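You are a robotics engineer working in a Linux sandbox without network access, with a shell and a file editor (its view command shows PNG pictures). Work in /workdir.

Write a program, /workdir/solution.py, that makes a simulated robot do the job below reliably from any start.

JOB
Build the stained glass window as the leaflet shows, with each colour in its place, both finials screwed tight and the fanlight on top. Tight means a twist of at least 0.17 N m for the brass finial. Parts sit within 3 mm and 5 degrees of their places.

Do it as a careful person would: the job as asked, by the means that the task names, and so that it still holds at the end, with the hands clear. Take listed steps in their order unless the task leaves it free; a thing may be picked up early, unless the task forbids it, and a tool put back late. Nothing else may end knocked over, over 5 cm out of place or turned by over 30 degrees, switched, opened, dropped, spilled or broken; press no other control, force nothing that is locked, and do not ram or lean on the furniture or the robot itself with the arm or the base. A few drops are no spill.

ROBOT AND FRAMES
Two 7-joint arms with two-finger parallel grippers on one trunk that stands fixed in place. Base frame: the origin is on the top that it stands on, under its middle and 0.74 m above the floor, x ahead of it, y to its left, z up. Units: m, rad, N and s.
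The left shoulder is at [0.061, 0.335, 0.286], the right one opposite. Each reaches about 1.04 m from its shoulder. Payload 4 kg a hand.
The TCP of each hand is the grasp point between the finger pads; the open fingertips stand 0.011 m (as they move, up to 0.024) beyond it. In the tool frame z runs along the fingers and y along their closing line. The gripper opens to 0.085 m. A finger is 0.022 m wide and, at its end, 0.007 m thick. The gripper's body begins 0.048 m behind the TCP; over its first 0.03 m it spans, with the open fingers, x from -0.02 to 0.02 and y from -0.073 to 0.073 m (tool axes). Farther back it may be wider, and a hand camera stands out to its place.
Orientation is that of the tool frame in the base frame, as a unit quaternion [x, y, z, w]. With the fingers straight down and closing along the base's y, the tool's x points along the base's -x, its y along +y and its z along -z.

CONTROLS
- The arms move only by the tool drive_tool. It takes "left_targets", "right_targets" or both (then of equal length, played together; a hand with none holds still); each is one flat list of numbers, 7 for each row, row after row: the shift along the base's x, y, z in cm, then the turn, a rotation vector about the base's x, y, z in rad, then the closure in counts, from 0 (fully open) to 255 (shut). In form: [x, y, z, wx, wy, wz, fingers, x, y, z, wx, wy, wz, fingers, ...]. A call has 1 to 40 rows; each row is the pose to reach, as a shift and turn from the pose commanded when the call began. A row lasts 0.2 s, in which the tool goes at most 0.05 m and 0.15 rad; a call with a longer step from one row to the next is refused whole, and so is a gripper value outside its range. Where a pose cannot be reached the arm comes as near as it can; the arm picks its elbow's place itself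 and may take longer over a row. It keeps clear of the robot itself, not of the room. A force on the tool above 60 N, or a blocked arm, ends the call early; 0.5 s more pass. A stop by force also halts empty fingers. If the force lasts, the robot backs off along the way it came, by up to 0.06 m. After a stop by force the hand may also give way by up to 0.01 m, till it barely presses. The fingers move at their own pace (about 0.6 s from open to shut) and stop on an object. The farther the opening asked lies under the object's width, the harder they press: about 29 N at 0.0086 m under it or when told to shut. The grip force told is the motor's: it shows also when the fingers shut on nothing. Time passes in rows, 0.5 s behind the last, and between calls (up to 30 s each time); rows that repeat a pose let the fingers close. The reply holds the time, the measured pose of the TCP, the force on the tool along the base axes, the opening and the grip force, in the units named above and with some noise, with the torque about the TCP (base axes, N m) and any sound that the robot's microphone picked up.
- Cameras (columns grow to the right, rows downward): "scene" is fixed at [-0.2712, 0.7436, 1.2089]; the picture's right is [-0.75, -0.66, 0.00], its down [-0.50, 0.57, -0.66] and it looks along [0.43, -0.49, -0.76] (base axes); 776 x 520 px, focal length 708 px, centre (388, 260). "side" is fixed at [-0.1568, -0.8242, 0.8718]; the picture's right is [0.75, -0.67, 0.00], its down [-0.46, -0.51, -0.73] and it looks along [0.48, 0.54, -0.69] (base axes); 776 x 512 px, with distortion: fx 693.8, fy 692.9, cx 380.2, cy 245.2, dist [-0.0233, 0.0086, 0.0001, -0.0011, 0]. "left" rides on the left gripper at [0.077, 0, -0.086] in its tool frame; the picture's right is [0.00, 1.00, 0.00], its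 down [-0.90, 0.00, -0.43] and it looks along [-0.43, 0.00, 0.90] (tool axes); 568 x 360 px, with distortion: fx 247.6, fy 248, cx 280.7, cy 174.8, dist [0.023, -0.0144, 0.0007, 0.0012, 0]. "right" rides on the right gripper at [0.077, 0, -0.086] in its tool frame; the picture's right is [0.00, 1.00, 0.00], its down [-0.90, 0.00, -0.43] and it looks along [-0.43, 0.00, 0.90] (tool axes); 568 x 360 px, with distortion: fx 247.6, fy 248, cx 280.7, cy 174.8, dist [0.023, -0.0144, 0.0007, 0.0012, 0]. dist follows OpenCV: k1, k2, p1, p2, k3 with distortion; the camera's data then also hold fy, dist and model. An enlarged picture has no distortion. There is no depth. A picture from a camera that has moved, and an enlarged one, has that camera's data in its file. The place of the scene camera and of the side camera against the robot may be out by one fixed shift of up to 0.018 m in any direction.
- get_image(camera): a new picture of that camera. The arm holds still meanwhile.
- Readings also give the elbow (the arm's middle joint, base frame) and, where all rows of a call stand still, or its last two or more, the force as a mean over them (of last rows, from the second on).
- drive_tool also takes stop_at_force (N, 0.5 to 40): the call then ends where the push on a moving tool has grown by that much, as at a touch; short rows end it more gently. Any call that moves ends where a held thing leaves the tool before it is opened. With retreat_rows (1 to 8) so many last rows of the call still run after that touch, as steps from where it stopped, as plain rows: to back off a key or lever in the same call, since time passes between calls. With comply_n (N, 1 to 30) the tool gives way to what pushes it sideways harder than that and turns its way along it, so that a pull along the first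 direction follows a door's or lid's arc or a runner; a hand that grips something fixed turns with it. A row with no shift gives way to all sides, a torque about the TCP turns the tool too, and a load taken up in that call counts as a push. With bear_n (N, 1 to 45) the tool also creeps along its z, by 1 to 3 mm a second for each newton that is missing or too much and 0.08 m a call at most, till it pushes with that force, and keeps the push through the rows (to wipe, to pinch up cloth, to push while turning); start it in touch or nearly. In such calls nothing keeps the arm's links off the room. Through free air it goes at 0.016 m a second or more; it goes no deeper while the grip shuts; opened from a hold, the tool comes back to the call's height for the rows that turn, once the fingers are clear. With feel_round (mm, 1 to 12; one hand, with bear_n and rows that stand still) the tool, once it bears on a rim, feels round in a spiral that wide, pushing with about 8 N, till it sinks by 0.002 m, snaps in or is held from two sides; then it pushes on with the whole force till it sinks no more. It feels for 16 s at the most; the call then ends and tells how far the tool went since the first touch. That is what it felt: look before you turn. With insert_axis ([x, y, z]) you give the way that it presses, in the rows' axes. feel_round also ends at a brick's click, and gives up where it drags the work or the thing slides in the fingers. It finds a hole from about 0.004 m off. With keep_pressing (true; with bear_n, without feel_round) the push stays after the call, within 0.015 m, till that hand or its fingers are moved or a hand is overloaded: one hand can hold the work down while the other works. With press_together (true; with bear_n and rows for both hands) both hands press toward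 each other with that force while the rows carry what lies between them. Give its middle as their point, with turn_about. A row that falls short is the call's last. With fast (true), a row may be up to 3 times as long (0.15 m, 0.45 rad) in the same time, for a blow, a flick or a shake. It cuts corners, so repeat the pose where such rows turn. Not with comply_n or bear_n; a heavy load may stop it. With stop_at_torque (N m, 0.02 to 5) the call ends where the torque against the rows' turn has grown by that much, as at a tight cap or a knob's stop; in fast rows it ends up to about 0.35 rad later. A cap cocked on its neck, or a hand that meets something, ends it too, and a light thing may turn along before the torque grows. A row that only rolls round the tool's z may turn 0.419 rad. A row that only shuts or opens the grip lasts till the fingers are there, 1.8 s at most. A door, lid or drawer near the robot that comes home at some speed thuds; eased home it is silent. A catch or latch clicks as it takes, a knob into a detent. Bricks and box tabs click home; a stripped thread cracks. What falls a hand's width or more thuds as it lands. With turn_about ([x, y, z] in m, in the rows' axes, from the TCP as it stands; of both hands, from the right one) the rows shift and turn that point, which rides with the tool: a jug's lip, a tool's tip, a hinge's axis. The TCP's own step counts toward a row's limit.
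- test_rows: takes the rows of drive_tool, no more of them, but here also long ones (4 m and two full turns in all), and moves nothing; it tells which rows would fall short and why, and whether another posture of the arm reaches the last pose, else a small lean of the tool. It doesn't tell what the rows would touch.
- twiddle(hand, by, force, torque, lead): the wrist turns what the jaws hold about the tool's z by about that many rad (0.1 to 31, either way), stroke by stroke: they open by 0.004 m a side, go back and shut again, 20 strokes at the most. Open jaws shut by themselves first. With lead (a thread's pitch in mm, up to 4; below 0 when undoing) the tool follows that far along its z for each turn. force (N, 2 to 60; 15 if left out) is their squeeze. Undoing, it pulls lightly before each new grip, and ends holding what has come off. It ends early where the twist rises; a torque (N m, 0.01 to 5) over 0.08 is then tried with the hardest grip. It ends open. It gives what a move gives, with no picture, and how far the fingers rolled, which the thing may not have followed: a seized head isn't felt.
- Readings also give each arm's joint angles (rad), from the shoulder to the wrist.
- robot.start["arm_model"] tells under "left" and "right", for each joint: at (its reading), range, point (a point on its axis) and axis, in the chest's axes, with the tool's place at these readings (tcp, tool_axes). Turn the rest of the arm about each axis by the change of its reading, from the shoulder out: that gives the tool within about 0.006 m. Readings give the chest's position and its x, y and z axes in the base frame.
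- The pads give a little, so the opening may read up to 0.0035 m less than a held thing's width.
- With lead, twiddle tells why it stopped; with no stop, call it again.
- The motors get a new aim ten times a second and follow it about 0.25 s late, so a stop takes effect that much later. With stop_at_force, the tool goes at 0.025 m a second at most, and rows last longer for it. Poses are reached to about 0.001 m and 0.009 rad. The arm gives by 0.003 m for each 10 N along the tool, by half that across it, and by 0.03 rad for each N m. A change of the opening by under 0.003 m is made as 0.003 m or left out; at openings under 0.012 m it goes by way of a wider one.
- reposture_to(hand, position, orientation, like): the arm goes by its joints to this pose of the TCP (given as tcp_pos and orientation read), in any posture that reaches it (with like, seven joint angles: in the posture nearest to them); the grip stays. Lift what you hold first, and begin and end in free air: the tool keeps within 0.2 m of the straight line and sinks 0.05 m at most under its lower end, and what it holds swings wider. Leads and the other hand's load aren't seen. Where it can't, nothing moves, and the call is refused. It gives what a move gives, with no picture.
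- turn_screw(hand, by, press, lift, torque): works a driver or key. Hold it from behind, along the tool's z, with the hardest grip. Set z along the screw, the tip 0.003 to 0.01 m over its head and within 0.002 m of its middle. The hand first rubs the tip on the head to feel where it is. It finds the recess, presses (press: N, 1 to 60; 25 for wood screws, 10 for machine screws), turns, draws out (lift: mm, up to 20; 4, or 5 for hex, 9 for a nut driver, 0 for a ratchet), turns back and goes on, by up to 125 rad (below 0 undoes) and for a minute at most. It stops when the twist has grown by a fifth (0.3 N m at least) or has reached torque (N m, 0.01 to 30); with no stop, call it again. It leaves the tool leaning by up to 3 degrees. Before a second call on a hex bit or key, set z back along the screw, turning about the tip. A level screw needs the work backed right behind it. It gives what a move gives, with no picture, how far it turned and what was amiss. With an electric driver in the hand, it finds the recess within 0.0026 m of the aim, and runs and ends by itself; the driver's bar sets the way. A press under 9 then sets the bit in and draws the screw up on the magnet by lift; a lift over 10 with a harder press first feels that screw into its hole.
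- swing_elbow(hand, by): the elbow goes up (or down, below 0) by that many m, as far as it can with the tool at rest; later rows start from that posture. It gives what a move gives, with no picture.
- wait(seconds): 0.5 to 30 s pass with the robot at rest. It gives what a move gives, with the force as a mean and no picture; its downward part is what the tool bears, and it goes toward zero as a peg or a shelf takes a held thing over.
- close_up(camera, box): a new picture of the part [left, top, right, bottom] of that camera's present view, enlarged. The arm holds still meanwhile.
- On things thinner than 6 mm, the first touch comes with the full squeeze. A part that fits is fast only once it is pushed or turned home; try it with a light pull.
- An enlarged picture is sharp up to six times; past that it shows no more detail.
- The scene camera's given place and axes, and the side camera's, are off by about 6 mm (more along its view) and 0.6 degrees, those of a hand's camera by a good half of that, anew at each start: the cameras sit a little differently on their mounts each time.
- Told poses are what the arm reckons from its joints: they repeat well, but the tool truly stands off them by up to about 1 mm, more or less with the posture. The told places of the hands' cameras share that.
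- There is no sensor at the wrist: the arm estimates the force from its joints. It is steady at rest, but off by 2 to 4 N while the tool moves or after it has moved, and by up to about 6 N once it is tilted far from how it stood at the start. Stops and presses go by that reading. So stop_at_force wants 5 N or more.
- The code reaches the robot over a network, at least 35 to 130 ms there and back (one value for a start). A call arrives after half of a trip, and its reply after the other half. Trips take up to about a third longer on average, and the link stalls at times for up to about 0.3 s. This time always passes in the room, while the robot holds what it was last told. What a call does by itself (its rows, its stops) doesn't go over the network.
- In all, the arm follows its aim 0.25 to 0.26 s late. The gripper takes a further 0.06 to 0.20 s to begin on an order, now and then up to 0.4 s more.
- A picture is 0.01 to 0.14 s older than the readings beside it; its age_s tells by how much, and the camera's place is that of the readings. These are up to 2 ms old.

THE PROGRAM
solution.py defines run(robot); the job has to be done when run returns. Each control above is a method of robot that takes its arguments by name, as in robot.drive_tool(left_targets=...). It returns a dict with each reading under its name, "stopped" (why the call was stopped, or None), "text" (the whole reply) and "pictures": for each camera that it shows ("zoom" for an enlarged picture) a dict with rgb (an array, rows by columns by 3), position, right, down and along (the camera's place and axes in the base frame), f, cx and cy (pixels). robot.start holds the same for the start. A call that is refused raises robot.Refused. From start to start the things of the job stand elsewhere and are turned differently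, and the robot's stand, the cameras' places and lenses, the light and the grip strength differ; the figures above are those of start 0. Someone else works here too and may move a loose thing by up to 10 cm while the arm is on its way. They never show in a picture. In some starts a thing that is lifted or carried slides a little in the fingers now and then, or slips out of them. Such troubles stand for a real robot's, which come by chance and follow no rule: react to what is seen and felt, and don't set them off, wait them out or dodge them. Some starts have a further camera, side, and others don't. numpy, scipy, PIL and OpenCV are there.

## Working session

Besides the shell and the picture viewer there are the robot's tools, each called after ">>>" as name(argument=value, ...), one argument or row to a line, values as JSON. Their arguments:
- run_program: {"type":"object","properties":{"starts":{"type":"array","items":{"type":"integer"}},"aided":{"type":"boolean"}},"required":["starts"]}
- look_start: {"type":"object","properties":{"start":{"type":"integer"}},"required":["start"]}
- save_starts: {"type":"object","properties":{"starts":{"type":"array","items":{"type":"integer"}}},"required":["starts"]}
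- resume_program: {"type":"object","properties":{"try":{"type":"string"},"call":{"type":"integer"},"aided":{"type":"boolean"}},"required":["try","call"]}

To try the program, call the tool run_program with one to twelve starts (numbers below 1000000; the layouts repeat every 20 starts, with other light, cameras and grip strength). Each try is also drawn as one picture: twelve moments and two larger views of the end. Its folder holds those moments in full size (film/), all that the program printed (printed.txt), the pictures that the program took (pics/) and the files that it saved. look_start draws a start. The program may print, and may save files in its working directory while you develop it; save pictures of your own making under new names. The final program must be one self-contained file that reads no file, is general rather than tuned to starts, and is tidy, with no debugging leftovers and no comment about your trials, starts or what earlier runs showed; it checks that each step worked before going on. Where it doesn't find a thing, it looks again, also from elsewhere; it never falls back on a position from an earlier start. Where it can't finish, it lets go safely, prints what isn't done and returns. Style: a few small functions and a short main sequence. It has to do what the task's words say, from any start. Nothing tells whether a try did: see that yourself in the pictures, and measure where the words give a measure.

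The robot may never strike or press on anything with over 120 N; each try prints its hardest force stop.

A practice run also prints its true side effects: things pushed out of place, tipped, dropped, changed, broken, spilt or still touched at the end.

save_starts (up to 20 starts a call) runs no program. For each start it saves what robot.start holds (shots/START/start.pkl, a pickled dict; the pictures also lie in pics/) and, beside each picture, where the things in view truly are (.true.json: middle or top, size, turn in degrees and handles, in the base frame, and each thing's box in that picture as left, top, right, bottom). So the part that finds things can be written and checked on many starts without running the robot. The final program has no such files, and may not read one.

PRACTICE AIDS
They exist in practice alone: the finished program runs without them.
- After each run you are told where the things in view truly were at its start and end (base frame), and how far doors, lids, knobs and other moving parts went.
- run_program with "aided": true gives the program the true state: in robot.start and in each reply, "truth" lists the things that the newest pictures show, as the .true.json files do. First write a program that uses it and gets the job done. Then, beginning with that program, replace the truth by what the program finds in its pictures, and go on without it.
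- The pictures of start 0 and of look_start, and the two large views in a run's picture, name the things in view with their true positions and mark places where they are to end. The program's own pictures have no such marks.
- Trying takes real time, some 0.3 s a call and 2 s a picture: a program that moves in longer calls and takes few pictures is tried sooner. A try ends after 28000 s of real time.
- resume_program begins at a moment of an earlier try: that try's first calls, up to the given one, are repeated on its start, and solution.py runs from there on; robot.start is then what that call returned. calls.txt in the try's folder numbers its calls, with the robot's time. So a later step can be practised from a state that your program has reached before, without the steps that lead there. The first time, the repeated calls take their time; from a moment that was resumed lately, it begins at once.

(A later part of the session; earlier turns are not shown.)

```bash
cd /workdir && wc -l src/*.py && cat src/1_geometry.py src/2_vision.py
```

```text
  120 src/1_geometry.py
  183 src/2_vision.py
  229 src/3_search.py
  146 src/4_arm.py
  144 src/5_bench.py
  126 src/6_plan.py
  251 src/7_act.py
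 1199 total
"""Builds the stained glass window of the leaflet.

Lengths are in mm, poses are 4 x 4 matrices in the base frame. A part's own axes are those it has in
the window: x across the window, y along it, z up, with the origin under its middle.
"""
import contextlib
import functools
import itertools
from collections import Counter, namedtuple

import cv2
import numpy as np
from numpy.linalg import inv, norm
from scipy.spatial import ConvexHull
from scipy.spatial.transform import Rotation


# ---------------------------------------------------------------- poses and shapes

def pose_of(position, rotation):
    pose = np.eye(4)
    pose[:3, :3], pose[:3, 3] = rotation.as_matrix(), position
    return pose


def shift(x=0.0, y=0.0, z=0.0):
    return pose_of((x, y, z), Rotation.identity())


def turn(x=0.0, y=0.0, z=0.0):
    return pose_of((0, 0, 0), Rotation.from_rotvec((x, y, z), degrees=True))


def motion(six):
    """The pose for a shift in mm followed by a rotation vector in degrees."""
    return shift(*six[:3]) @ turn(*six[3:])


def carry(pose, points):
    return np.asarray(points, float) @ pose[:3, :3].T + pose[:3, 3]


def gap(start, end):
    """The shift (mm) and the turn (rad) from one pose to another, in base axes."""
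    return end[:3, 3] - start[:3, 3], Rotation.from_matrix(end[:3, :3] @ start[:3, :3].T).as_rotvec()


def between(start, end, step, twist):
    """Poses on the straight way from start to end, at most step mm and twist rad apart."""
    way, spin = gap(start, end)
    count = int(max(norm(way) / step, norm(spin) / twist)) + 1
    first = Rotation.from_matrix(start[:3, :3])
    return [pose_of(start[:3, 3] + way * k, Rotation.from_rotvec(spin * k) * first)
            for k in np.arange(1, count + 1) / count]


def turned(pose, rotation):
    """A pose turned on the spot by a rotation in base axes."""
    return pose_of(pose[:3, 3], rotation * Rotation.from_matrix(pose[:3, :3]))


def angle(a, b):
    return np.degrees(np.arccos(np.clip(np.dot(a, b) / norm(a) / norm(b), -1, 1)))


def box(xs, ys, zs):
    """Corners of a box; a single number stands for plus and minus that much."""
    return np.array(list(itertools.product(*[(-s, s) if np.isscalar(s) else s for s in (xs, ys, zs)])), float)


def lathe(*rings, y=0.0, sides=12):
    """Corners of an upright round solid, from (radius, height) pairs."""
    turns = np.arange(sides) * 2 * np.pi / sides
    return np.array([(r * np.cos(a), y + r * np.sin(a), z) for r, z in rings for a in turns])


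class Shape:
    """A union of convex solids, with points sampled along their edges."""

    def __init__(self, *solids, spacing=2.5):
        self.solids, self.corners, self.planes, samples = solids, np.vstack(solids), [], []
        self.middle = (self.corners.min(0) + self.corners.max(0)) / 2
        self.radius = norm(self.corners - self.middle, axis=1).max()
        for solid in solids:
            hull = ConvexHull(solid)
            normals = hull.equations[:, :3]
            self.planes.append(np.unique(hull.equations.round(4), axis=0))
            for i, j in ((i, j) for i, near in enumerate(hull.neighbors) for j in near if i < j):
                if normals[i] @ normals[j] < 0.9999:
                    a, b = solid[np.intersect1d(hull.simplices[i], hull.simplices[j])]
                    count = int(norm(b - a) / spacing) + 2
                    samples += [(a + (b - a) * (k + 0.5) / count, (b - a) / norm(b - a), normals[i], normals[j])
                                for k in range(count)]
        self.edges, self.tangents, self.left_faces, self.right_faces = np.array(samples).transpose(1, 0, 2)

    def distance(self, points):
        """About how far points lie outside the shape (below 0: inside)."""
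        return np.min([(points @ planes[:, :3].T + planes[:, 3]).max(1) for planes in self.planes], axis=0)


PITCH = 60.5       # from bar to bar
POST_Y = 125.0     # from the frame's middle to a stud
SILL_TOP, POST_TOP, RAIL_TOP = 30.0, 180.0, 194.0
FOOT = 14.0        # the straight part under the fanlight's arc
ARC = [(x, 75 * np.cos(a), FOOT + 75 * np.sin(a)) for x in (-3.1, 3.1) for a in np.linspace(0, np.pi, 25)]
SHAPES = {
    "frame": Shape(np.vstack([box(19.5, 146, (23, 25.5)), box(9, 135, (14, SILL_TOP))]),
                   *[box(9, (113 * s, 135 * s), (SILL_TOP, POST_TOP)) for s in (-1, 1)],
                   *[lathe((3, POST_TOP), (3, 204.5), y=POST_Y * s) for s in (-1, 1)]),
    "bar": Shape(np.vstack([box(6, 2, (0,)), box(8.8, 4.8, (6, 23))]), box(9, 8.8, (23, 173.8)),
                 lathe((2.5, 173.8), (2.5, 181), (0.6, 186.5), sides=8)),
    "pane": Shape(box(3.1, 24.8, (0.3, 49.7))),
    "rail": Shape(box(12, 140, (0, 14)), box(9.5, 81.5, (14, 24))),
    "slot": Shape(box(3.6, 76, (23.5, 24))),
    "finial": Shape(lathe((9, 0), (9, 3), (6, 7)), lathe((6, 7), (12.3, 12.5), (12.3, 23.5), (0.8, 39.3))),
    "fanlight": Shape(np.vstack([box(3.1, 75, (0,)), ARC])),
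    "slab": Shape(box(50, 165, (0, 24)), spacing=8),
    "leaflet": Shape(np.vstack([box((0, 170), 212, (0,)), box((150, 155), 212, (265,))]), spacing=8),
    "drawings": Shape(*[carry(turn(y=30), box(4, *spans)) for spans in (((68, 138), (28, 75)), ((-180, -19), (38, 59)))]),
}


# ---------------------------------------------------------------- pictures

class Part:
    """A thing with a pose, told from whatever bears it: the table (None), the frame or a hand."""

    def __init__(self, kind, local, bearer=None, colour=None, shape=None):
        self.kind, self.local, self.bearer, self.colour = kind, local, bearer, colour
        self.shape, self.home = shape or SHAPES[kind], None

    def __str__(self):
        return f"{self.colour} {self.kind}" if self.colour else self.kind

    @property
    def pose(self):
        return self.local if self.bearer is None else self.bearer.pose @ self.local

    @property
    def middle(self):
        return carry(self.pose, self.shape.middle)

    @property
    def bottom(self):
        return carry(self.pose, self.shape.corners)[:, 2].min()

    def put(self, pose, bearer):
        self.bearer, self.local = bearer, pose if bearer is None else inv(bearer.pose) @ pose

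    def solids(self):
        return [carry(self.pose, solid) for solid in self.shape.solids]


def separation(one, other):
    """About how far two things are apart, up to 40 mm."""
    if norm(one.middle - other.middle) > one.shape.radius + other.shape.radius + 40:
        return 40.0
    least = 40.0
    for a, b in ((one, other), (other, one)):
        points = carry(inv(b.pose) @ a.pose, a.shape.edges)
        points = points[((points > b.shape.corners.min(0) - 40) & (points < b.shape.corners.max(0) + 40)).all(1)]
        least = b.shape.distance(points).min(initial=least)
    return least


class View:
    """A picture from a hand's camera, free of distortion, with the fingers masked out."""

    def __init__(self, picture, arm):
        self.arm = arm
        axes = np.array([picture[key] for key in ("right", "down", "along")]).T
        self.told = pose_of(1000 * np.array(picture["position"]), Rotation.from_matrix(axes))
        self.lens = np.array([[picture["f"], 0, picture["cx"] - 0.5],
                              [0, picture.get("fy", picture["f"]), picture["cy"] - 0.5], [0, 0, 1]])
        rgb = cv2.undistort(np.float32(picture["rgb"]), self.lens, np.array(picture.get("dist", [0.0] * 5)))
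        rgb = cv2.GaussianBlur(rgb, (0, 0), 0.7)
        self.rgb = np.uint8(rgb + 0.5)
        # Shade leaves this tint as it is. It is the same for table and trays, higher for wood and lower for brass.
        self.tint = np.log(rgb + 4) @ np.float32([1, -2, 1])
        self.masked = self.draw([carry(arm.pose, solid) for solid in fingers(arm.width, 3)])
        self.masked[:3], self.masked[-3:], self.masked[:, :3], self.masked[:, -3:] = 1, 1, 1, 1

    @property
    def pose(self):
        return self.told @ self.arm.camera_error

    def project(self, points):
        """The pixels and depths of points."""
        inside = carry(inv(self.pose), points)
        depth = np.maximum(inside[:, 2], 3.0)
        return inside[:, :2] / depth[:, None] * self.lens.diagonal()[:2] + self.lens[:2, 2], depth

    def draw(self, solids):
        """A mask of the pixels that convex solids cover."""
        mask = np.zeros(self.tint.shape, np.uint8)
        for solid in solids:
            pixels, depth = self.project(solid)
            if depth.max() > 20:
                outline = cv2.convexHull(np.clip(pixels, -8000, 8000).astype(np.float32))
                cv2.fillConvexPoly(mask, np.round(outline * 4).astype(np.int32), 1, shift=2)
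        return mask

    def shows(self, points):
        return sample(self.masked, self.project(points)[0]) == 0

    def hidden(self, part, others):
        """A mask of where the fingers or other parts keep a part's outline from showing."""
        return self.masked | self.draw([solid for other in others if other is not part for solid in other.solids()])


def sample(image, pixels):
    """An image's values at pixels; beyond its border the border's own."""
    index = np.clip(np.rint(pixels), 0, np.array(image.shape[1::-1]) - 1).astype(int)
    return image[index[..., 1], index[..., 0]]


def outline(view, part, covered):
    """Where the part should stand out against a bright ground: points, their pixels and outward normals."""
    shape, pose = part.shape, part.pose
    rays = shape.edges - carry(inv(pose), view.pose[:3, 3])
    rim = (rays * shape.left_faces).sum(1) * (rays * shape.right_faces).sum(1) < 0
    if part.bearer is None and part.kind in ("bar", "pane", "fanlight") and pose[2, 2] > 0.9:
        rim &= shape.edges[:, 2] > 14      # the foot is hidden in its holder
    points = carry(pose, shape.edges[rim])
    pixels, depth = view.project(points)
    along = view.project(carry(pose, (shape.edges + shape.tangents)[rim]))[0] - pixels
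    outward = view.project(carry(pose, (shape.edges + shape.left_faces + shape.right_faces)[rim]))[0] - pixels
    normals = along[:, ::-1] * (1, -1) / (norm(along, axis=1, keepdims=True) + 1e-9)
    normals *= np.sign((normals * outward).sum(1, keepdims=True))
    scale = view.lens[0, 0] / depth
    probes = pixels[:, None] + normals[:, None] * np.stack([2 + 0 * scale, 3 + 1.5 * scale], 1)[..., None]
    clear = ~sample(covered, probes).any(1) & (sample(view.masked, pixels) == 0)
    return points[clear], pixels[clear], normals[clear], scale[clear]


def edge_offsets(view, pixels, normals, reach, part):
    """How far along its normal, within reach pixels, each pixel meets the end of a part's wood or brass."""
    steps = np.arange(-np.ceil(reach.max()) - 2.5, np.ceil(reach.max()) + 2.6, 0.5)
    lines = (pixels[:, None] + normals[:, None] * steps[:, None]).astype(np.float32)
    rgb, tint = (np.float32(cv2.remap(image, lines, None, cv2.INTER_LINEAR, borderMode=cv2.BORDER_REPLICATE))
                 for image in (view.rgb, view.tint))
    change = norm(rgb[:, 5:-1] - rgb[:, 1:-5], axis=2)
    inner, outer = rgb[:, 2:-6], rgb[:, 6:-2]
    contrast = change[:, 1:-1] / (norm(inner + outer, axis=2) + 35)
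    shadowed = part.kind != "slot" and not isinstance(part.bearer, Arm)      # only the tint tells a part from its shadow
    fading = (tint[:, :-8] - tint[:, 8:]) * (-1 if part.kind == "finial" else shadowed)
    likely = np.clip(fading / 0.2 + 0.2 * (outer[..., 2] > inner[..., 2]), 0, 1)
    peaks = (change[:, 1:-1] >= change[:, :-2]) & (change[:, 1:-1] > change[:, 2:])
    merit = peaks * contrast * likely * np.maximum(1 - (steps[4:-4] / (reach[:, None] + 0.5)) ** 2, 0)
    rows, best = np.arange(len(pixels)), merit.argmax(1)
    before, peak, after = (change[rows, best + k] for k in range(3))
    offsets = steps[best + 4] + 0.25 * (after - before) / np.maximum(2 * peak - before - after, 1e-6)
    return np.where(merit.max(1) > 0.03, offsets, np.nan)


def misfits(view, part, hidden, reach):
    """The outline's misfit in mm, with its points and the directions in space that it is measured in."""
    points, pixels, normals, scale = outline(view, part, hidden | view.draw(part.solids()))
    if not len(points):
        return np.zeros(0), points, points, scale
    offsets = edge_offsets(view, pixels, normals, np.maximum(reach * scale, 2), part)
    inside = carry(inv(view.pose), points)
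    directions = np.c_[normals, -(normals * inside[:, :2]).sum(1) / inside[:, 2]] @ view.pose[:3, :3].T
    return offsets / scale, points, directions, scale


def leverage(pose, points, directions):
    """How a small motion about a pose's axes moves points in their directions."""
    turning = np.cross(points - pose[:3, 3], directions) * np.radians(1)
    return np.c_[directions @ pose[:3, :3], turning @ pose[:3, :3]]


def fit(part, views, others, slack, pivot=None, reach=6.0, arm=None):
    """Moves the part until its outline lies on the views' edges; returns the share that does.

    slack is how far it may be off, in mm and degrees, about its pivot. With an arm, the error of that
    arm's camera is fitted as well.
    """
    about = shift(*(part.shape.middle if pivot is None else pivot))
    stiffness = 1 / np.r_[slack, np.array([3, 3, 3, 0.4, 0.4, 0.4]) * (1 if arm else 1e-6)] ** 2
    moved, masks = np.zeros(12), [view.hidden(part, others) for view in views]
    for width in reach * np.array([1, 1, 0.7, 0.5, 0.35, 0.25, 0.2]):
        matrix, wanted = np.diag(stiffness), -stiffness * moved
        for view, hidden in zip(views, masks):
            offsets, points, directions, scale = misfits(view, part, hidden, width)
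            rows = np.c_[leverage(part.pose @ about, points, directions), -leverage(view.pose, points, directions)]
            noise = 0.3 + 0.7 / scale
            weights = np.nan_to_num(1 / (1 + (offsets / np.maximum(width / 2, 0.5 / scale)) ** 2) ** 2 / noise ** 2)
            matrix += rows.T @ (rows * weights[:, None])
            wanted += rows.T @ (weights * np.nan_to_num(offsets))
        change = np.linalg.solve(matrix, wanted)
        moved += change
        part.local = part.local @ about @ motion(change[:6]) @ inv(about)
        if arm:
            arm.camera_error = arm.camera_error @ motion(change[6:])
    return agreement(part, views, masks)


def agreement(part, views, masks):
    """The share of the part's outline that lies on an edge in the views."""
    found = [misfits(view, part, hidden, 1.5) for view, hidden in zip(views, masks)]
    close = np.concatenate([np.abs(offsets) < 0.5 + 0.7 / scale for offsets, _, _, scale in found])
    return close.sum() / (len(close) + 5)
```

```bash
cd /workdir && cat src/3_search.py src/4_arm.py
```

```text
# ---------------------------------------------------------------- finding parts

CELL, GRID_LOW, GRID_SIZE = 4.0, np.array([70.0, -640.0, -2.0]), np.array([150, 300, 58])
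LYING = {"bar": [turn(x=90), turn(y=90)], "pane": [turn(y=90)], "fanlight": [turn(y=90)],
         "rail": [turn(y=90)], "finial": [turn(x=90)]}
# Hues are the logarithms of red over green and of green over blue, less those of the table top.
HUES = {"red": (0.95, -0.1), "yellow": (0.15, 0.45), "green": (-0.45, 0.3), "blue": (0.05, -0.9),
        "wood": (0.35, 0.0), "holder": (-0.27, -0.28), "shade": (0.03, 0.04)}


def colours(view):
    """Per pixel, against the table top: by how much it is darker, and its hue."""
    spots = np.mgrid[150:560:15, -540:440:15, 0:1].reshape(3, -1).T
    spots = view.project(spots[view.shows(spots)])[0]
    logs = np.log(view.rgb + np.float32(4))
    hues = logs[..., :2] - logs[..., 1:]
    return np.percentile(sample(logs[..., 2], spots), 60) - logs[..., 2], hues - np.percentile(sample(hues, spots), 80, axis=0)


def tones(view):
    """Per pixel: whether it is as dark as a part, whether it is brass, and how much it counts."""
    darkness, hues = colours(view)
    dark = np.clip((darkness - 0.5) / 0.25, 0, 1)
    shadow = dark * ((norm(hues - HUES["holder"], axis=2) < 0.25) | (norm(hues - HUES["shade"], axis=2) < 0.11))
    dark = cv2.dilate(dark - shadow, np.ones((3, 3)))
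    brass = np.clip(np.minimum(hues[..., 1] - 0.1, hues[..., 1] - hues[..., 0]) / 0.14, 0, 1)
    return np.uint8(np.dstack([dark, brass, np.maximum(1 - 0.6 * shadow, dark)]) * 255) * (1 - view.masked[..., None])


def level_of(view, image, level):
    """An image of a view, laid on one level of the grid."""
    cells = shift(*GRID_LOW) @ [[0, CELL, 0], [CELL, 0, 0], [0, 0, CELL * level], [0, 0, 1]]
    return np.float32(cv2.warpPerspective(image, view.lens @ inv(view.pose)[:3] @ cells, tuple(GRID_SIZE[1::-1]),
                                          flags=cv2.INTER_LINEAR | cv2.WARP_INVERSE_MAP))


def filling(votes):
    """From summed tones, how surely cells are filled by something dark, and by brass."""
    dark, brass, counted = np.moveaxis(votes, -1, 0) / 255
    return np.exp(0.5 * (dark - counted)) * np.clip(dark / 3, 0, 1) ** 2, (brass / np.maximum(counted, 3)) ** 2


class Space:
    """Cells over the table, each with how well several views agree that a part fills it."""

    def __init__(self, views):
        self.views, self.random = views, np.random.default_rng(0)
        images = [tones(view) for view in views]
        ground = sum(level_of(view, image, 0.5) for view, image in zip(views, images))
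        bright = ground[..., 0] < 0.4 * ground[..., 2]
        xs, ys = (np.flatnonzero(bright.mean(1 - k) > 0.3)[[0, -1]] * CELL + GRID_LOW[k] for k in (0, 1))
        self.table = box(xs, ys, (0,))
        images = [image * view.draw([self.table])[..., None] for view, image in zip(views, images)]
        levels = (sum(level_of(view, image, level) for view, image in zip(views, images)) for level in range(GRID_SIZE[2]))
        self.cells = np.argwhere(np.dstack([np.maximum(*filling(votes)) > 0.1 for votes in levels])[1:-1, 1:-1, 1:-1]) + 1
        self.points = self.cells * CELL + GRID_LOW
        self.pixels = [np.int16(np.rint(view.project(self.points)[0].clip(-9, 9999))) for view in views]
        self.votes = np.array([sample(image, pixels) for image, pixels in zip(images, self.pixels)])

    def explain(self, part):
        """Takes back the votes of the pixels that a known part accounts for."""
        for view, votes, pixels in zip(self.views, self.votes, self.pixels):
            votes[sample(cv2.dilate(view.draw(part.solids()), np.ones((5, 5))), pixels) > 0] = 0

    def candidates(self, kind, count):
        """Parts of a kind at the different places where they fill the cells best."""
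        field = np.zeros(GRID_SIZE, np.float32)
        field[tuple(self.cells.T)] = filling(self.votes.sum(0, dtype=np.float32))[kind == "finial"]
        for _ in range(count):
            if (field > 0.3).any():
                part = Part(kind, self.search(kind, field))
                field[tuple(self.cells[part.shape.distance(carry(inv(part.pose), self.points)) < 4].T)] = 0
                yield part

    def search(self, kind, field):
        """The pose in which a part that lies low enough to rest on something fills a field best."""
        shape, random, loose, count = SHAPES[kind], self.random, kind in LYING, 8000
        points = random.uniform(shape.corners.min(0) - 10, shape.corners.max(0) + 10, (count, 3))
        distance = shape.distance(points)
        body, shell = points[distance < -1][:80] - shape.middle, points[(distance > 5) & (distance < 10)][:80] - shape.middle
        rests = Rotation.from_matrix([pose[:3, :3] for pose in [np.eye(4)] + LYING.get(kind, [])])
        turns = Rotation.from_rotvec(random.normal(0, 0.6, (count, 3)) * (random.random((count, 1)) < 0.3 * loose)) \
            * Rotation.from_euler("z", random.uniform(0, 2 * np.pi, count)) * rests[random.integers(len(rests), size=count)]
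        middles = random.choice(np.argwhere(field > 0.3), count) * CELL + GRID_LOW - turns.apply(random.choice(body, count))
        for spread in (12, 9, 6, 4, 3, 2, 1.5, 1, 0):
            if not loose:
                middles[:, 2] = shape.middle[2]
            spots = np.float32(np.r_[body, shell] / CELL) @ np.float32(turns.inv().as_matrix())
            spots += (middles - GRID_LOW)[:, None] / CELL + 0.5
            index = np.int16(spots).clip(0, np.int16(GRID_SIZE - 1))
            filled = field[index[..., 0], index[..., 1], index[..., 2]]
            scores = filled[:, :len(body)].mean(1) - 0.8 * filled[:, len(body):].mean(1)
            scores -= np.clip((index[:, :len(body), 2].min(1) * CELL - 42) / 100, 0, 0.3)
            best = np.repeat(np.argsort(-scores)[:15 + int(12 * spread)], 12)
            noise = random.normal(0, spread / 2, (len(best), 6)) * (np.arange(len(best)) % 12 > 0)[:, None]
            middles = middles[best] + noise[:, :3]
            turns = Rotation.from_rotvec(noise[:, 3:] * (loose, loose, 1) / shape.radius) * turns[best]
        return pose_of(middles[0], turns[0]) @ shift(*-shape.middle)


def about_middle(part, turns):
    return [part.pose @ shift(*part.shape.middle) @ change @ shift(*-part.shape.middle) for change in turns]


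def twins(part, step=90):
    """The poses in which a part is just as it is now; those of a round one in steps of so many degrees."""
    flips = (0, 90, 180, 270) if part.kind == "pane" else (0,)
    spins = range(0, 360, step if part.kind == "finial" else 180)
    return about_middle(part, [turn(x=flip) @ turn(z=spin) for flip in flips for spin in spins])


def straighten(part):
    """Of its twin poses, gives a part the most upright one that has its x axis level and ahead."""
    pose = max(twins(part, 5), key=lambda pose: pose[2, 2] - abs(pose[2, 0]) + 0.3 * pose[0, 0] * (pose[2, 2] > 0.7))
    if part.kind == "fanlight" and part.bearer is None and pose[2, 2] > 0.9:      # it stands on its straight edge
        pose = pose @ shift(z=FOOT) @ turn(x=-np.degrees(np.arctan2(pose[2, 1], pose[2, 2]))) @ shift(z=-FOOT)
    part.put(pose, part.bearer)


def guesses(part):
    """Poses of a part that look much alike from afar."""
    if part.kind == "finial":
        lying = [turn(z=yaw) @ turn(x=90) for yaw in range(0, 360, 30)]
        return [part.pose] + [shift(*part.middle) @ pose @ shift(*-part.shape.middle) for pose in [np.eye(4)] + lying]
    if part.kind == "rail":
        level = np.degrees(np.arctan2(part.pose[2, 0], part.pose[2, 2]))
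        return about_middle(part, [turn(y=level + roll) for roll in (0, 30, -30, 90, -90)])
    if part.kind == "bar":
        poses = about_middle(part, [turn(x=end) @ turn(z=roll) for end in (0, 180) for roll in (0, 45, 90)])
        return [pose for pose in poses if pose[2, 2] > -0.7]
    return [part.pose @ turn(y=lean) for lean in ((0, 8, -8) if part.kind == "fanlight" else (0,))]


def best_fit(part, poses, views, others, slack, rounds=1, **options):
    """Fits a part from each of several poses and keeps the best outcome; returns how well it agrees."""
    results = []
    for _ in range(rounds):
        for pose in poses:
            part.put(pose, part.bearer)
            results.append((fit(part, views, others, slack, **options) + min(part.bottom + 2, 0) / 30, part.pose))
        results.sort(key=lambda result: -result[0])
        poses = [pose for _, pose in results[:3]]
    part.put(poses[0], part.bearer)
    return results[0][0]


def slid_along(part, views, others):
    """The pose in which a part agrees best with the views when it is shifted along itself."""
    length, masks = np.eye(3)[np.ptp(part.shape.corners, axis=0).argmax()], [view.hidden(part, others) for view in views]
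    slid = [part.pose @ shift(*way * length) for way in np.arange(-0.6, 0.6, 2 / part.shape.radius) * part.shape.radius]
    return max([part.pose] + slid, key=lambda pose: agreement(Part(part.kind, pose), views, masks))


def grooves(pose, views, masks):
    """From -1 to 1, how well the views show dark lines where a bar in this pose has its grooves."""
    dark = []
    for (view, hidden), face in itertools.product(zip(views, masks), (pose, pose @ turn(z=180))):
        left, middle, right = (view.project(carry(face, [(x, 9, z) for z in range(40, 170, 4)]))[0] for x in (-6.3, 0, 6.3))
        shown = (sample(hidden, middle) == 0) & (norm(left - right, axis=1) > 6) & (carry(inv(face), view.pose[:3, 3])[1] > 9)
        red = view.rgb[..., 0]
        dark += list((sample(red, middle) < 0.88 * np.minimum(sample(red, left), sample(red, right)))[shown])
    return (2 * sum(dark) - len(dark)) / (len(dark) + 20)


def identify(part, views, others):
    """Settles how a loose part lies, from a rough pose; returns how well that agrees with the views."""
    views = [view for view in views if view.shows(carry(part.pose, part.shape.edges)).mean() > 0.3]
    slack, quality = (5, 5, 5, 10, 10, 0.01 if part.kind == "finial" else 10), 0.0
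    for _ in range(3 * (len(views) > 1)):
        before = quality
        straighten(part)
        poses = [shift(z=max(-Part(part.kind, pose).bottom, 0)) @ pose for pose in guesses(part)]
        poses += [shift(z=-drop) @ part.pose for drop in (8, 16) if part.bearer]
        quality = best_fit(part, poses, views, others, slack, rounds=1 + (part.kind == "finial"))
        if quality > 0.3:
            best_fit(part, [shift(z=z) @ slid for slid in [slid_along(part, views, others)] for z in (0, 5, -5)], views, others, slack)
            quality = best_fit(part, [slid_along(part, views, others)], views, others, slack, reach=3)
        if not max(0.3, before + 0.02) < quality < 0.75:
            break
    if part.kind == "bar":
        masks = [view.hidden(part, others) for view in views]
        part.put(max(about_middle(part, (turn(), turn(z=90))), key=lambda pose: grooves(pose, views, masks)), part.bearer)
    straighten(part)
    return quality + 0.15 * (part.kind == "finial")      # the gleam of brass blots out some of its outline


def rests(part, others):
    """Whether a part is low enough to lie on the table or in a holder, or else touches something."""
    return -6 < part.bottom < 35 or part.bottom > 0 and any(separation(part, other) < 3 for other in others)


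def overlap(part, other):
    return (other.shape.distance(carry(inv(other.pose) @ part.pose, part.shape.edges)) < 1).mean() > 0.15


def find_parts(views, known, wanted):
    """Finds so many loose parts of each kind as are wanted, the clearest first."""
    space, found = Space(views), []
    for part in known:
        space.explain(part)
    for needed in (0.7, 0.6, 0.55, 0.5):
        for kind in ("bar", "rail", "fanlight", "pane", "finial"):
            missing = wanted[kind] - sum(part.kind == kind for part in found)
            rated = [(identify(part, views, known + found), part) for part in space.candidates(kind, missing and missing + 2)]
            for quality, part in sorted(rated, key=lambda entry: -entry[0]):
                if missing and quality > needed and rests(part, known) and not any(overlap(part, other) for other in known + found):
                    missing -= 1
                    found.append(part)
                    space.explain(part)
    for part in found:
        identify(part, views, known + found)
    return found


def glass_colour(pane, views, others):
    """The colour of a pane, from the views in which its face shows."""
    face = carry(pane.pose, np.mgrid[0:1, -13:14:2, 18:40:2].reshape(3, -1).T)
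    votes = np.zeros(len(HUES))
    for view in views:
        eye = view.pose[:3, 3]
        facing = abs(np.cos(np.radians(angle(pane.middle - eye, pane.pose[:3, 0]))))
        if facing > 0.25 and view.shows(face).any():
            nearer = [part for part in others if part.kind in LYING and norm(part.middle - eye) < norm(pane.middle - eye) - 10]
            pixels = view.project(face)[0]
            hues = sample(colours(view)[1], pixels)[sample(view.hidden(pane, nearer), pixels) == 0]
            votes += facing * np.bincount(norm(hues[:, None] - list(HUES.values()), axis=2).argmin(1), minlength=len(HUES))
    return list(HUES)[votes[:4].argmax()] if votes[:4].max() > 5 else None


# ---------------------------------------------------------------- arms

WRIST = (0, 0, -310)      # in the tool frame


class Mishap(Exception):
    """Something isn't as expected, and the table has to be looked over anew."""


def hand_pose(position, yaw, pitch=0.0):
    """Fingers down, then leaned away from the camera by pitch; at yaw 0 the camera is on the robot's side."""
    return shift(*position) @ turn(z=yaw) @ turn(y=180 - pitch)


def fingertip(width):
    """How far the fingertips stand beyond the TCP at an opening."""
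    return 24 - 13 * (width / 85) ** 2


def fingers(width, margin=0.0):
    """The moving solids of a gripper in its tool frame."""
    inner, tip, solids = width / 2, fingertip(width), []
    for side in (-1, 1):
        def cut(z, x, near, far):
            return box(x + margin, (side * (near - margin / 3), side * (far + margin)), (z,))
        solids += [np.vstack([cut(tip + margin / 3, 11, inner, inner + 7), cut(tip - 40, 11, inner, inner + 15)]),
                   np.vstack([cut(tip - 40, 11, inner, inner + 15), cut(tip - 54, 19.5, inner, inner + 22),
                              cut(-60, 19.5, inner / 3, 55 + inner / 3), cut(-78, 19.5, 0, 65 + inner / 5)])]
    return solids


@functools.cache
def hand_shape(width):
    """A gripper at an opening, with its camera and the wrist behind it."""
    camera = np.vstack([carry(shift(77, 0, -86) @ turn(y=-25.5), box(22, 22, (-26, 3))), box((30, 40), 15, (-135, -120))])
    return Shape(*fingers(width), box(20, 36, (-78, -48)), lathe((39, -78), (39, -140)),
                 lathe((48, -140), (60, -370)), camera, spacing=6)


def hand_at(pose, width):
    return Part("hand", pose, shape=hand_shape(round(width)))


class Arm:
    def __init__(self, robot, name):
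        self.robot, self.name, self.side = robot, name, 1 if name == "left" else -1
        self.shoulder = np.array([61.0, 335.0 * self.side, 286.0])
        self.camera_error, self.closure, self.held = np.eye(4), 0, None
        self.read(robot.start)
        self.aim = self.pose

    def read(self, reply):
        position, orientation = (reply[f"{self.name}_{key}"] for key in ("tcp_pos", "orientation"))
        self.pose = pose_of(1000 * np.array(position), Rotation.from_quat(orientation))
        self.width, self.joints = 1000 * reply[self.name + "_grip_width"], reply[self.name + "_joint angles"]
        self.elbow = 1000 * np.array(reply[self.name + "_elbow"])
        return reply

    def rows(self, poses):
        steps = [gap(self.aim, pose) for pose in poses]
        return {self.name + "_targets": [float(n) for way, spin in steps for n in (*way / 10, *spin, self.closure)]}

    def posture(self, pose):
        """For a pose: how far the wrist is from the shoulder, its bearing, and how far the hand is wound on."""
        wrist = carry(pose, WRIST) - self.shoulder
        bearing = np.degrees(np.arctan2(wrist[1], wrist[0]))
        return norm(wrist), bearing, (np.degrees(np.arctan2(-pose[0, 1], pose[1, 1])) - bearing) % 360

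    def may_reach(self, pose):
        """Whether a pose is in reach with the elbow up, and not so far across that the arm must dodge the trunk."""
        distance, bearing, winding = self.posture(pose)
        return 240 < distance < 740 and 5 < winding < 350 and bearing * self.side > -70

    def way(self, start, goal, height, upright=False):
        """Up to a height, across and down, with the hand turning the way round that the wrist allows."""
        first, last = (shift(z=max(height - pose[2, 3], 0)) @ pose for pose in (start, goal))
        yaw = sum(self.posture(last)[1:]) - sum(self.posture(first)[1:])
        half = Rotation.from_euler("z", yaw / 2, degrees=True)
        way, spin = gap(turned(first, half), turned(last, half.inv()))
        middle = shift(*way / 2) @ turned(first, Rotation.from_rotvec(spin / 2) * half)
        if upright:
            middle = turned(middle, Rotation.align_vectors([(0, 0, -1)], [middle[:3, 2]])[0])
        return [first, *[middle] * int(upright or abs(yaw) > 150), last, goal]

    def reaches(self, *path):
        for stride in (1, 1.5, 2.2, 3.3, 5, 8):
            poses = [pose for a, b in zip((self.aim, *path), path) for pose in between(a, b, 40 * stride, 0.13 * stride)]
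            if len(poses) <= 40:
                break
        try:
            return "every row is in reach" in self.robot.test_rows(**self.rows(poses))["text"]
        except self.robot.Refused:
            return False

    def move(self, goal, **options):
        """Goes straight to a pose; tells whether something stopped it on the way."""
        poses = between(self.aim, goal, 40, 0.13)
        reply = self.read(self.robot.drive_tool(**self.rows(poses), **options))
        short = bool(reply["stopped"] or "out of reach" in reply["text"])
        self.aim = self.pose if short else goal
        if self.held and self.width < 2:
            raise Mishap(f"the {self.held} slipped out of the fingers")
        return short

    def touch(self, goal, force=7):
        """Goes gently toward a pose; tells whether it met something."""
        return self.move(goal, stop_at_force=force)

    def follow(self, *path):
        for pose in path:
            way, spin = gap(self.aim, pose)
            if (norm(way) > 0.2 or norm(spin) > 0.002) and self.move(pose) and self.touch(pose, 10):
                raise Mishap(f"the {self.name} arm was held up on its way")

    def open(self, width):
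        """Sets the opening; 0 grips."""
        self.closure = max(round(255 - 3 * width), 0)
        self.read(self.robot.drive_tool(**self.rows([self.aim])))

    def park(self):
        """Rises and stands aside with the elbow up, over the table if laden; tells whether it got there."""
        rest = hand_pose((400, 300 * self.side, 450) if self.held else (300, 620 * self.side, 430), 180)
        if norm(gap(self.pose, rest)[0]) > 10:
            self.move(shift(z=max(rest[2, 3] - self.aim[2, 3], 0)) @ self.aim)
            reply = self.read(self.robot.reposture_to(
                hand=self.name, position=(rest[:3, 3] / 1000).tolist(), like=[-0.6, 0.2, 0.0, 1.25, 0.0, 1.7, 0.8],
                orientation=Rotation.from_matrix(rest[:3, :3]).as_quat().tolist()))
            self.aim = self.pose if reply["stopped"] else rest
        return norm(gap(self.pose, rest)[0]) <= 10

    def raise_elbow(self):
        """Brings the elbow back over the line from shoulder to wrist, where the forearm is clear of everything."""
        normal = np.cross(self.elbow - self.shoulder, carry(self.pose, WRIST) - self.shoulder)
        if abs(normal[2]) > 0.4 * norm(normal):
            with contextlib.suppress(self.robot.Refused):
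                self.read(self.robot.swing_elbow(hand=self.name, by=0.3))

    def unwind(self):
        """Starts from a fresh posture where the upper arm's joints have drifted round."""
        if abs(self.joints[0]) > 2 or abs(self.joints[2]) > 1.5:
            self.park()

    def look(self):
        return View(self.robot.get_image(camera=self.name)["pictures"][self.name], self)
```

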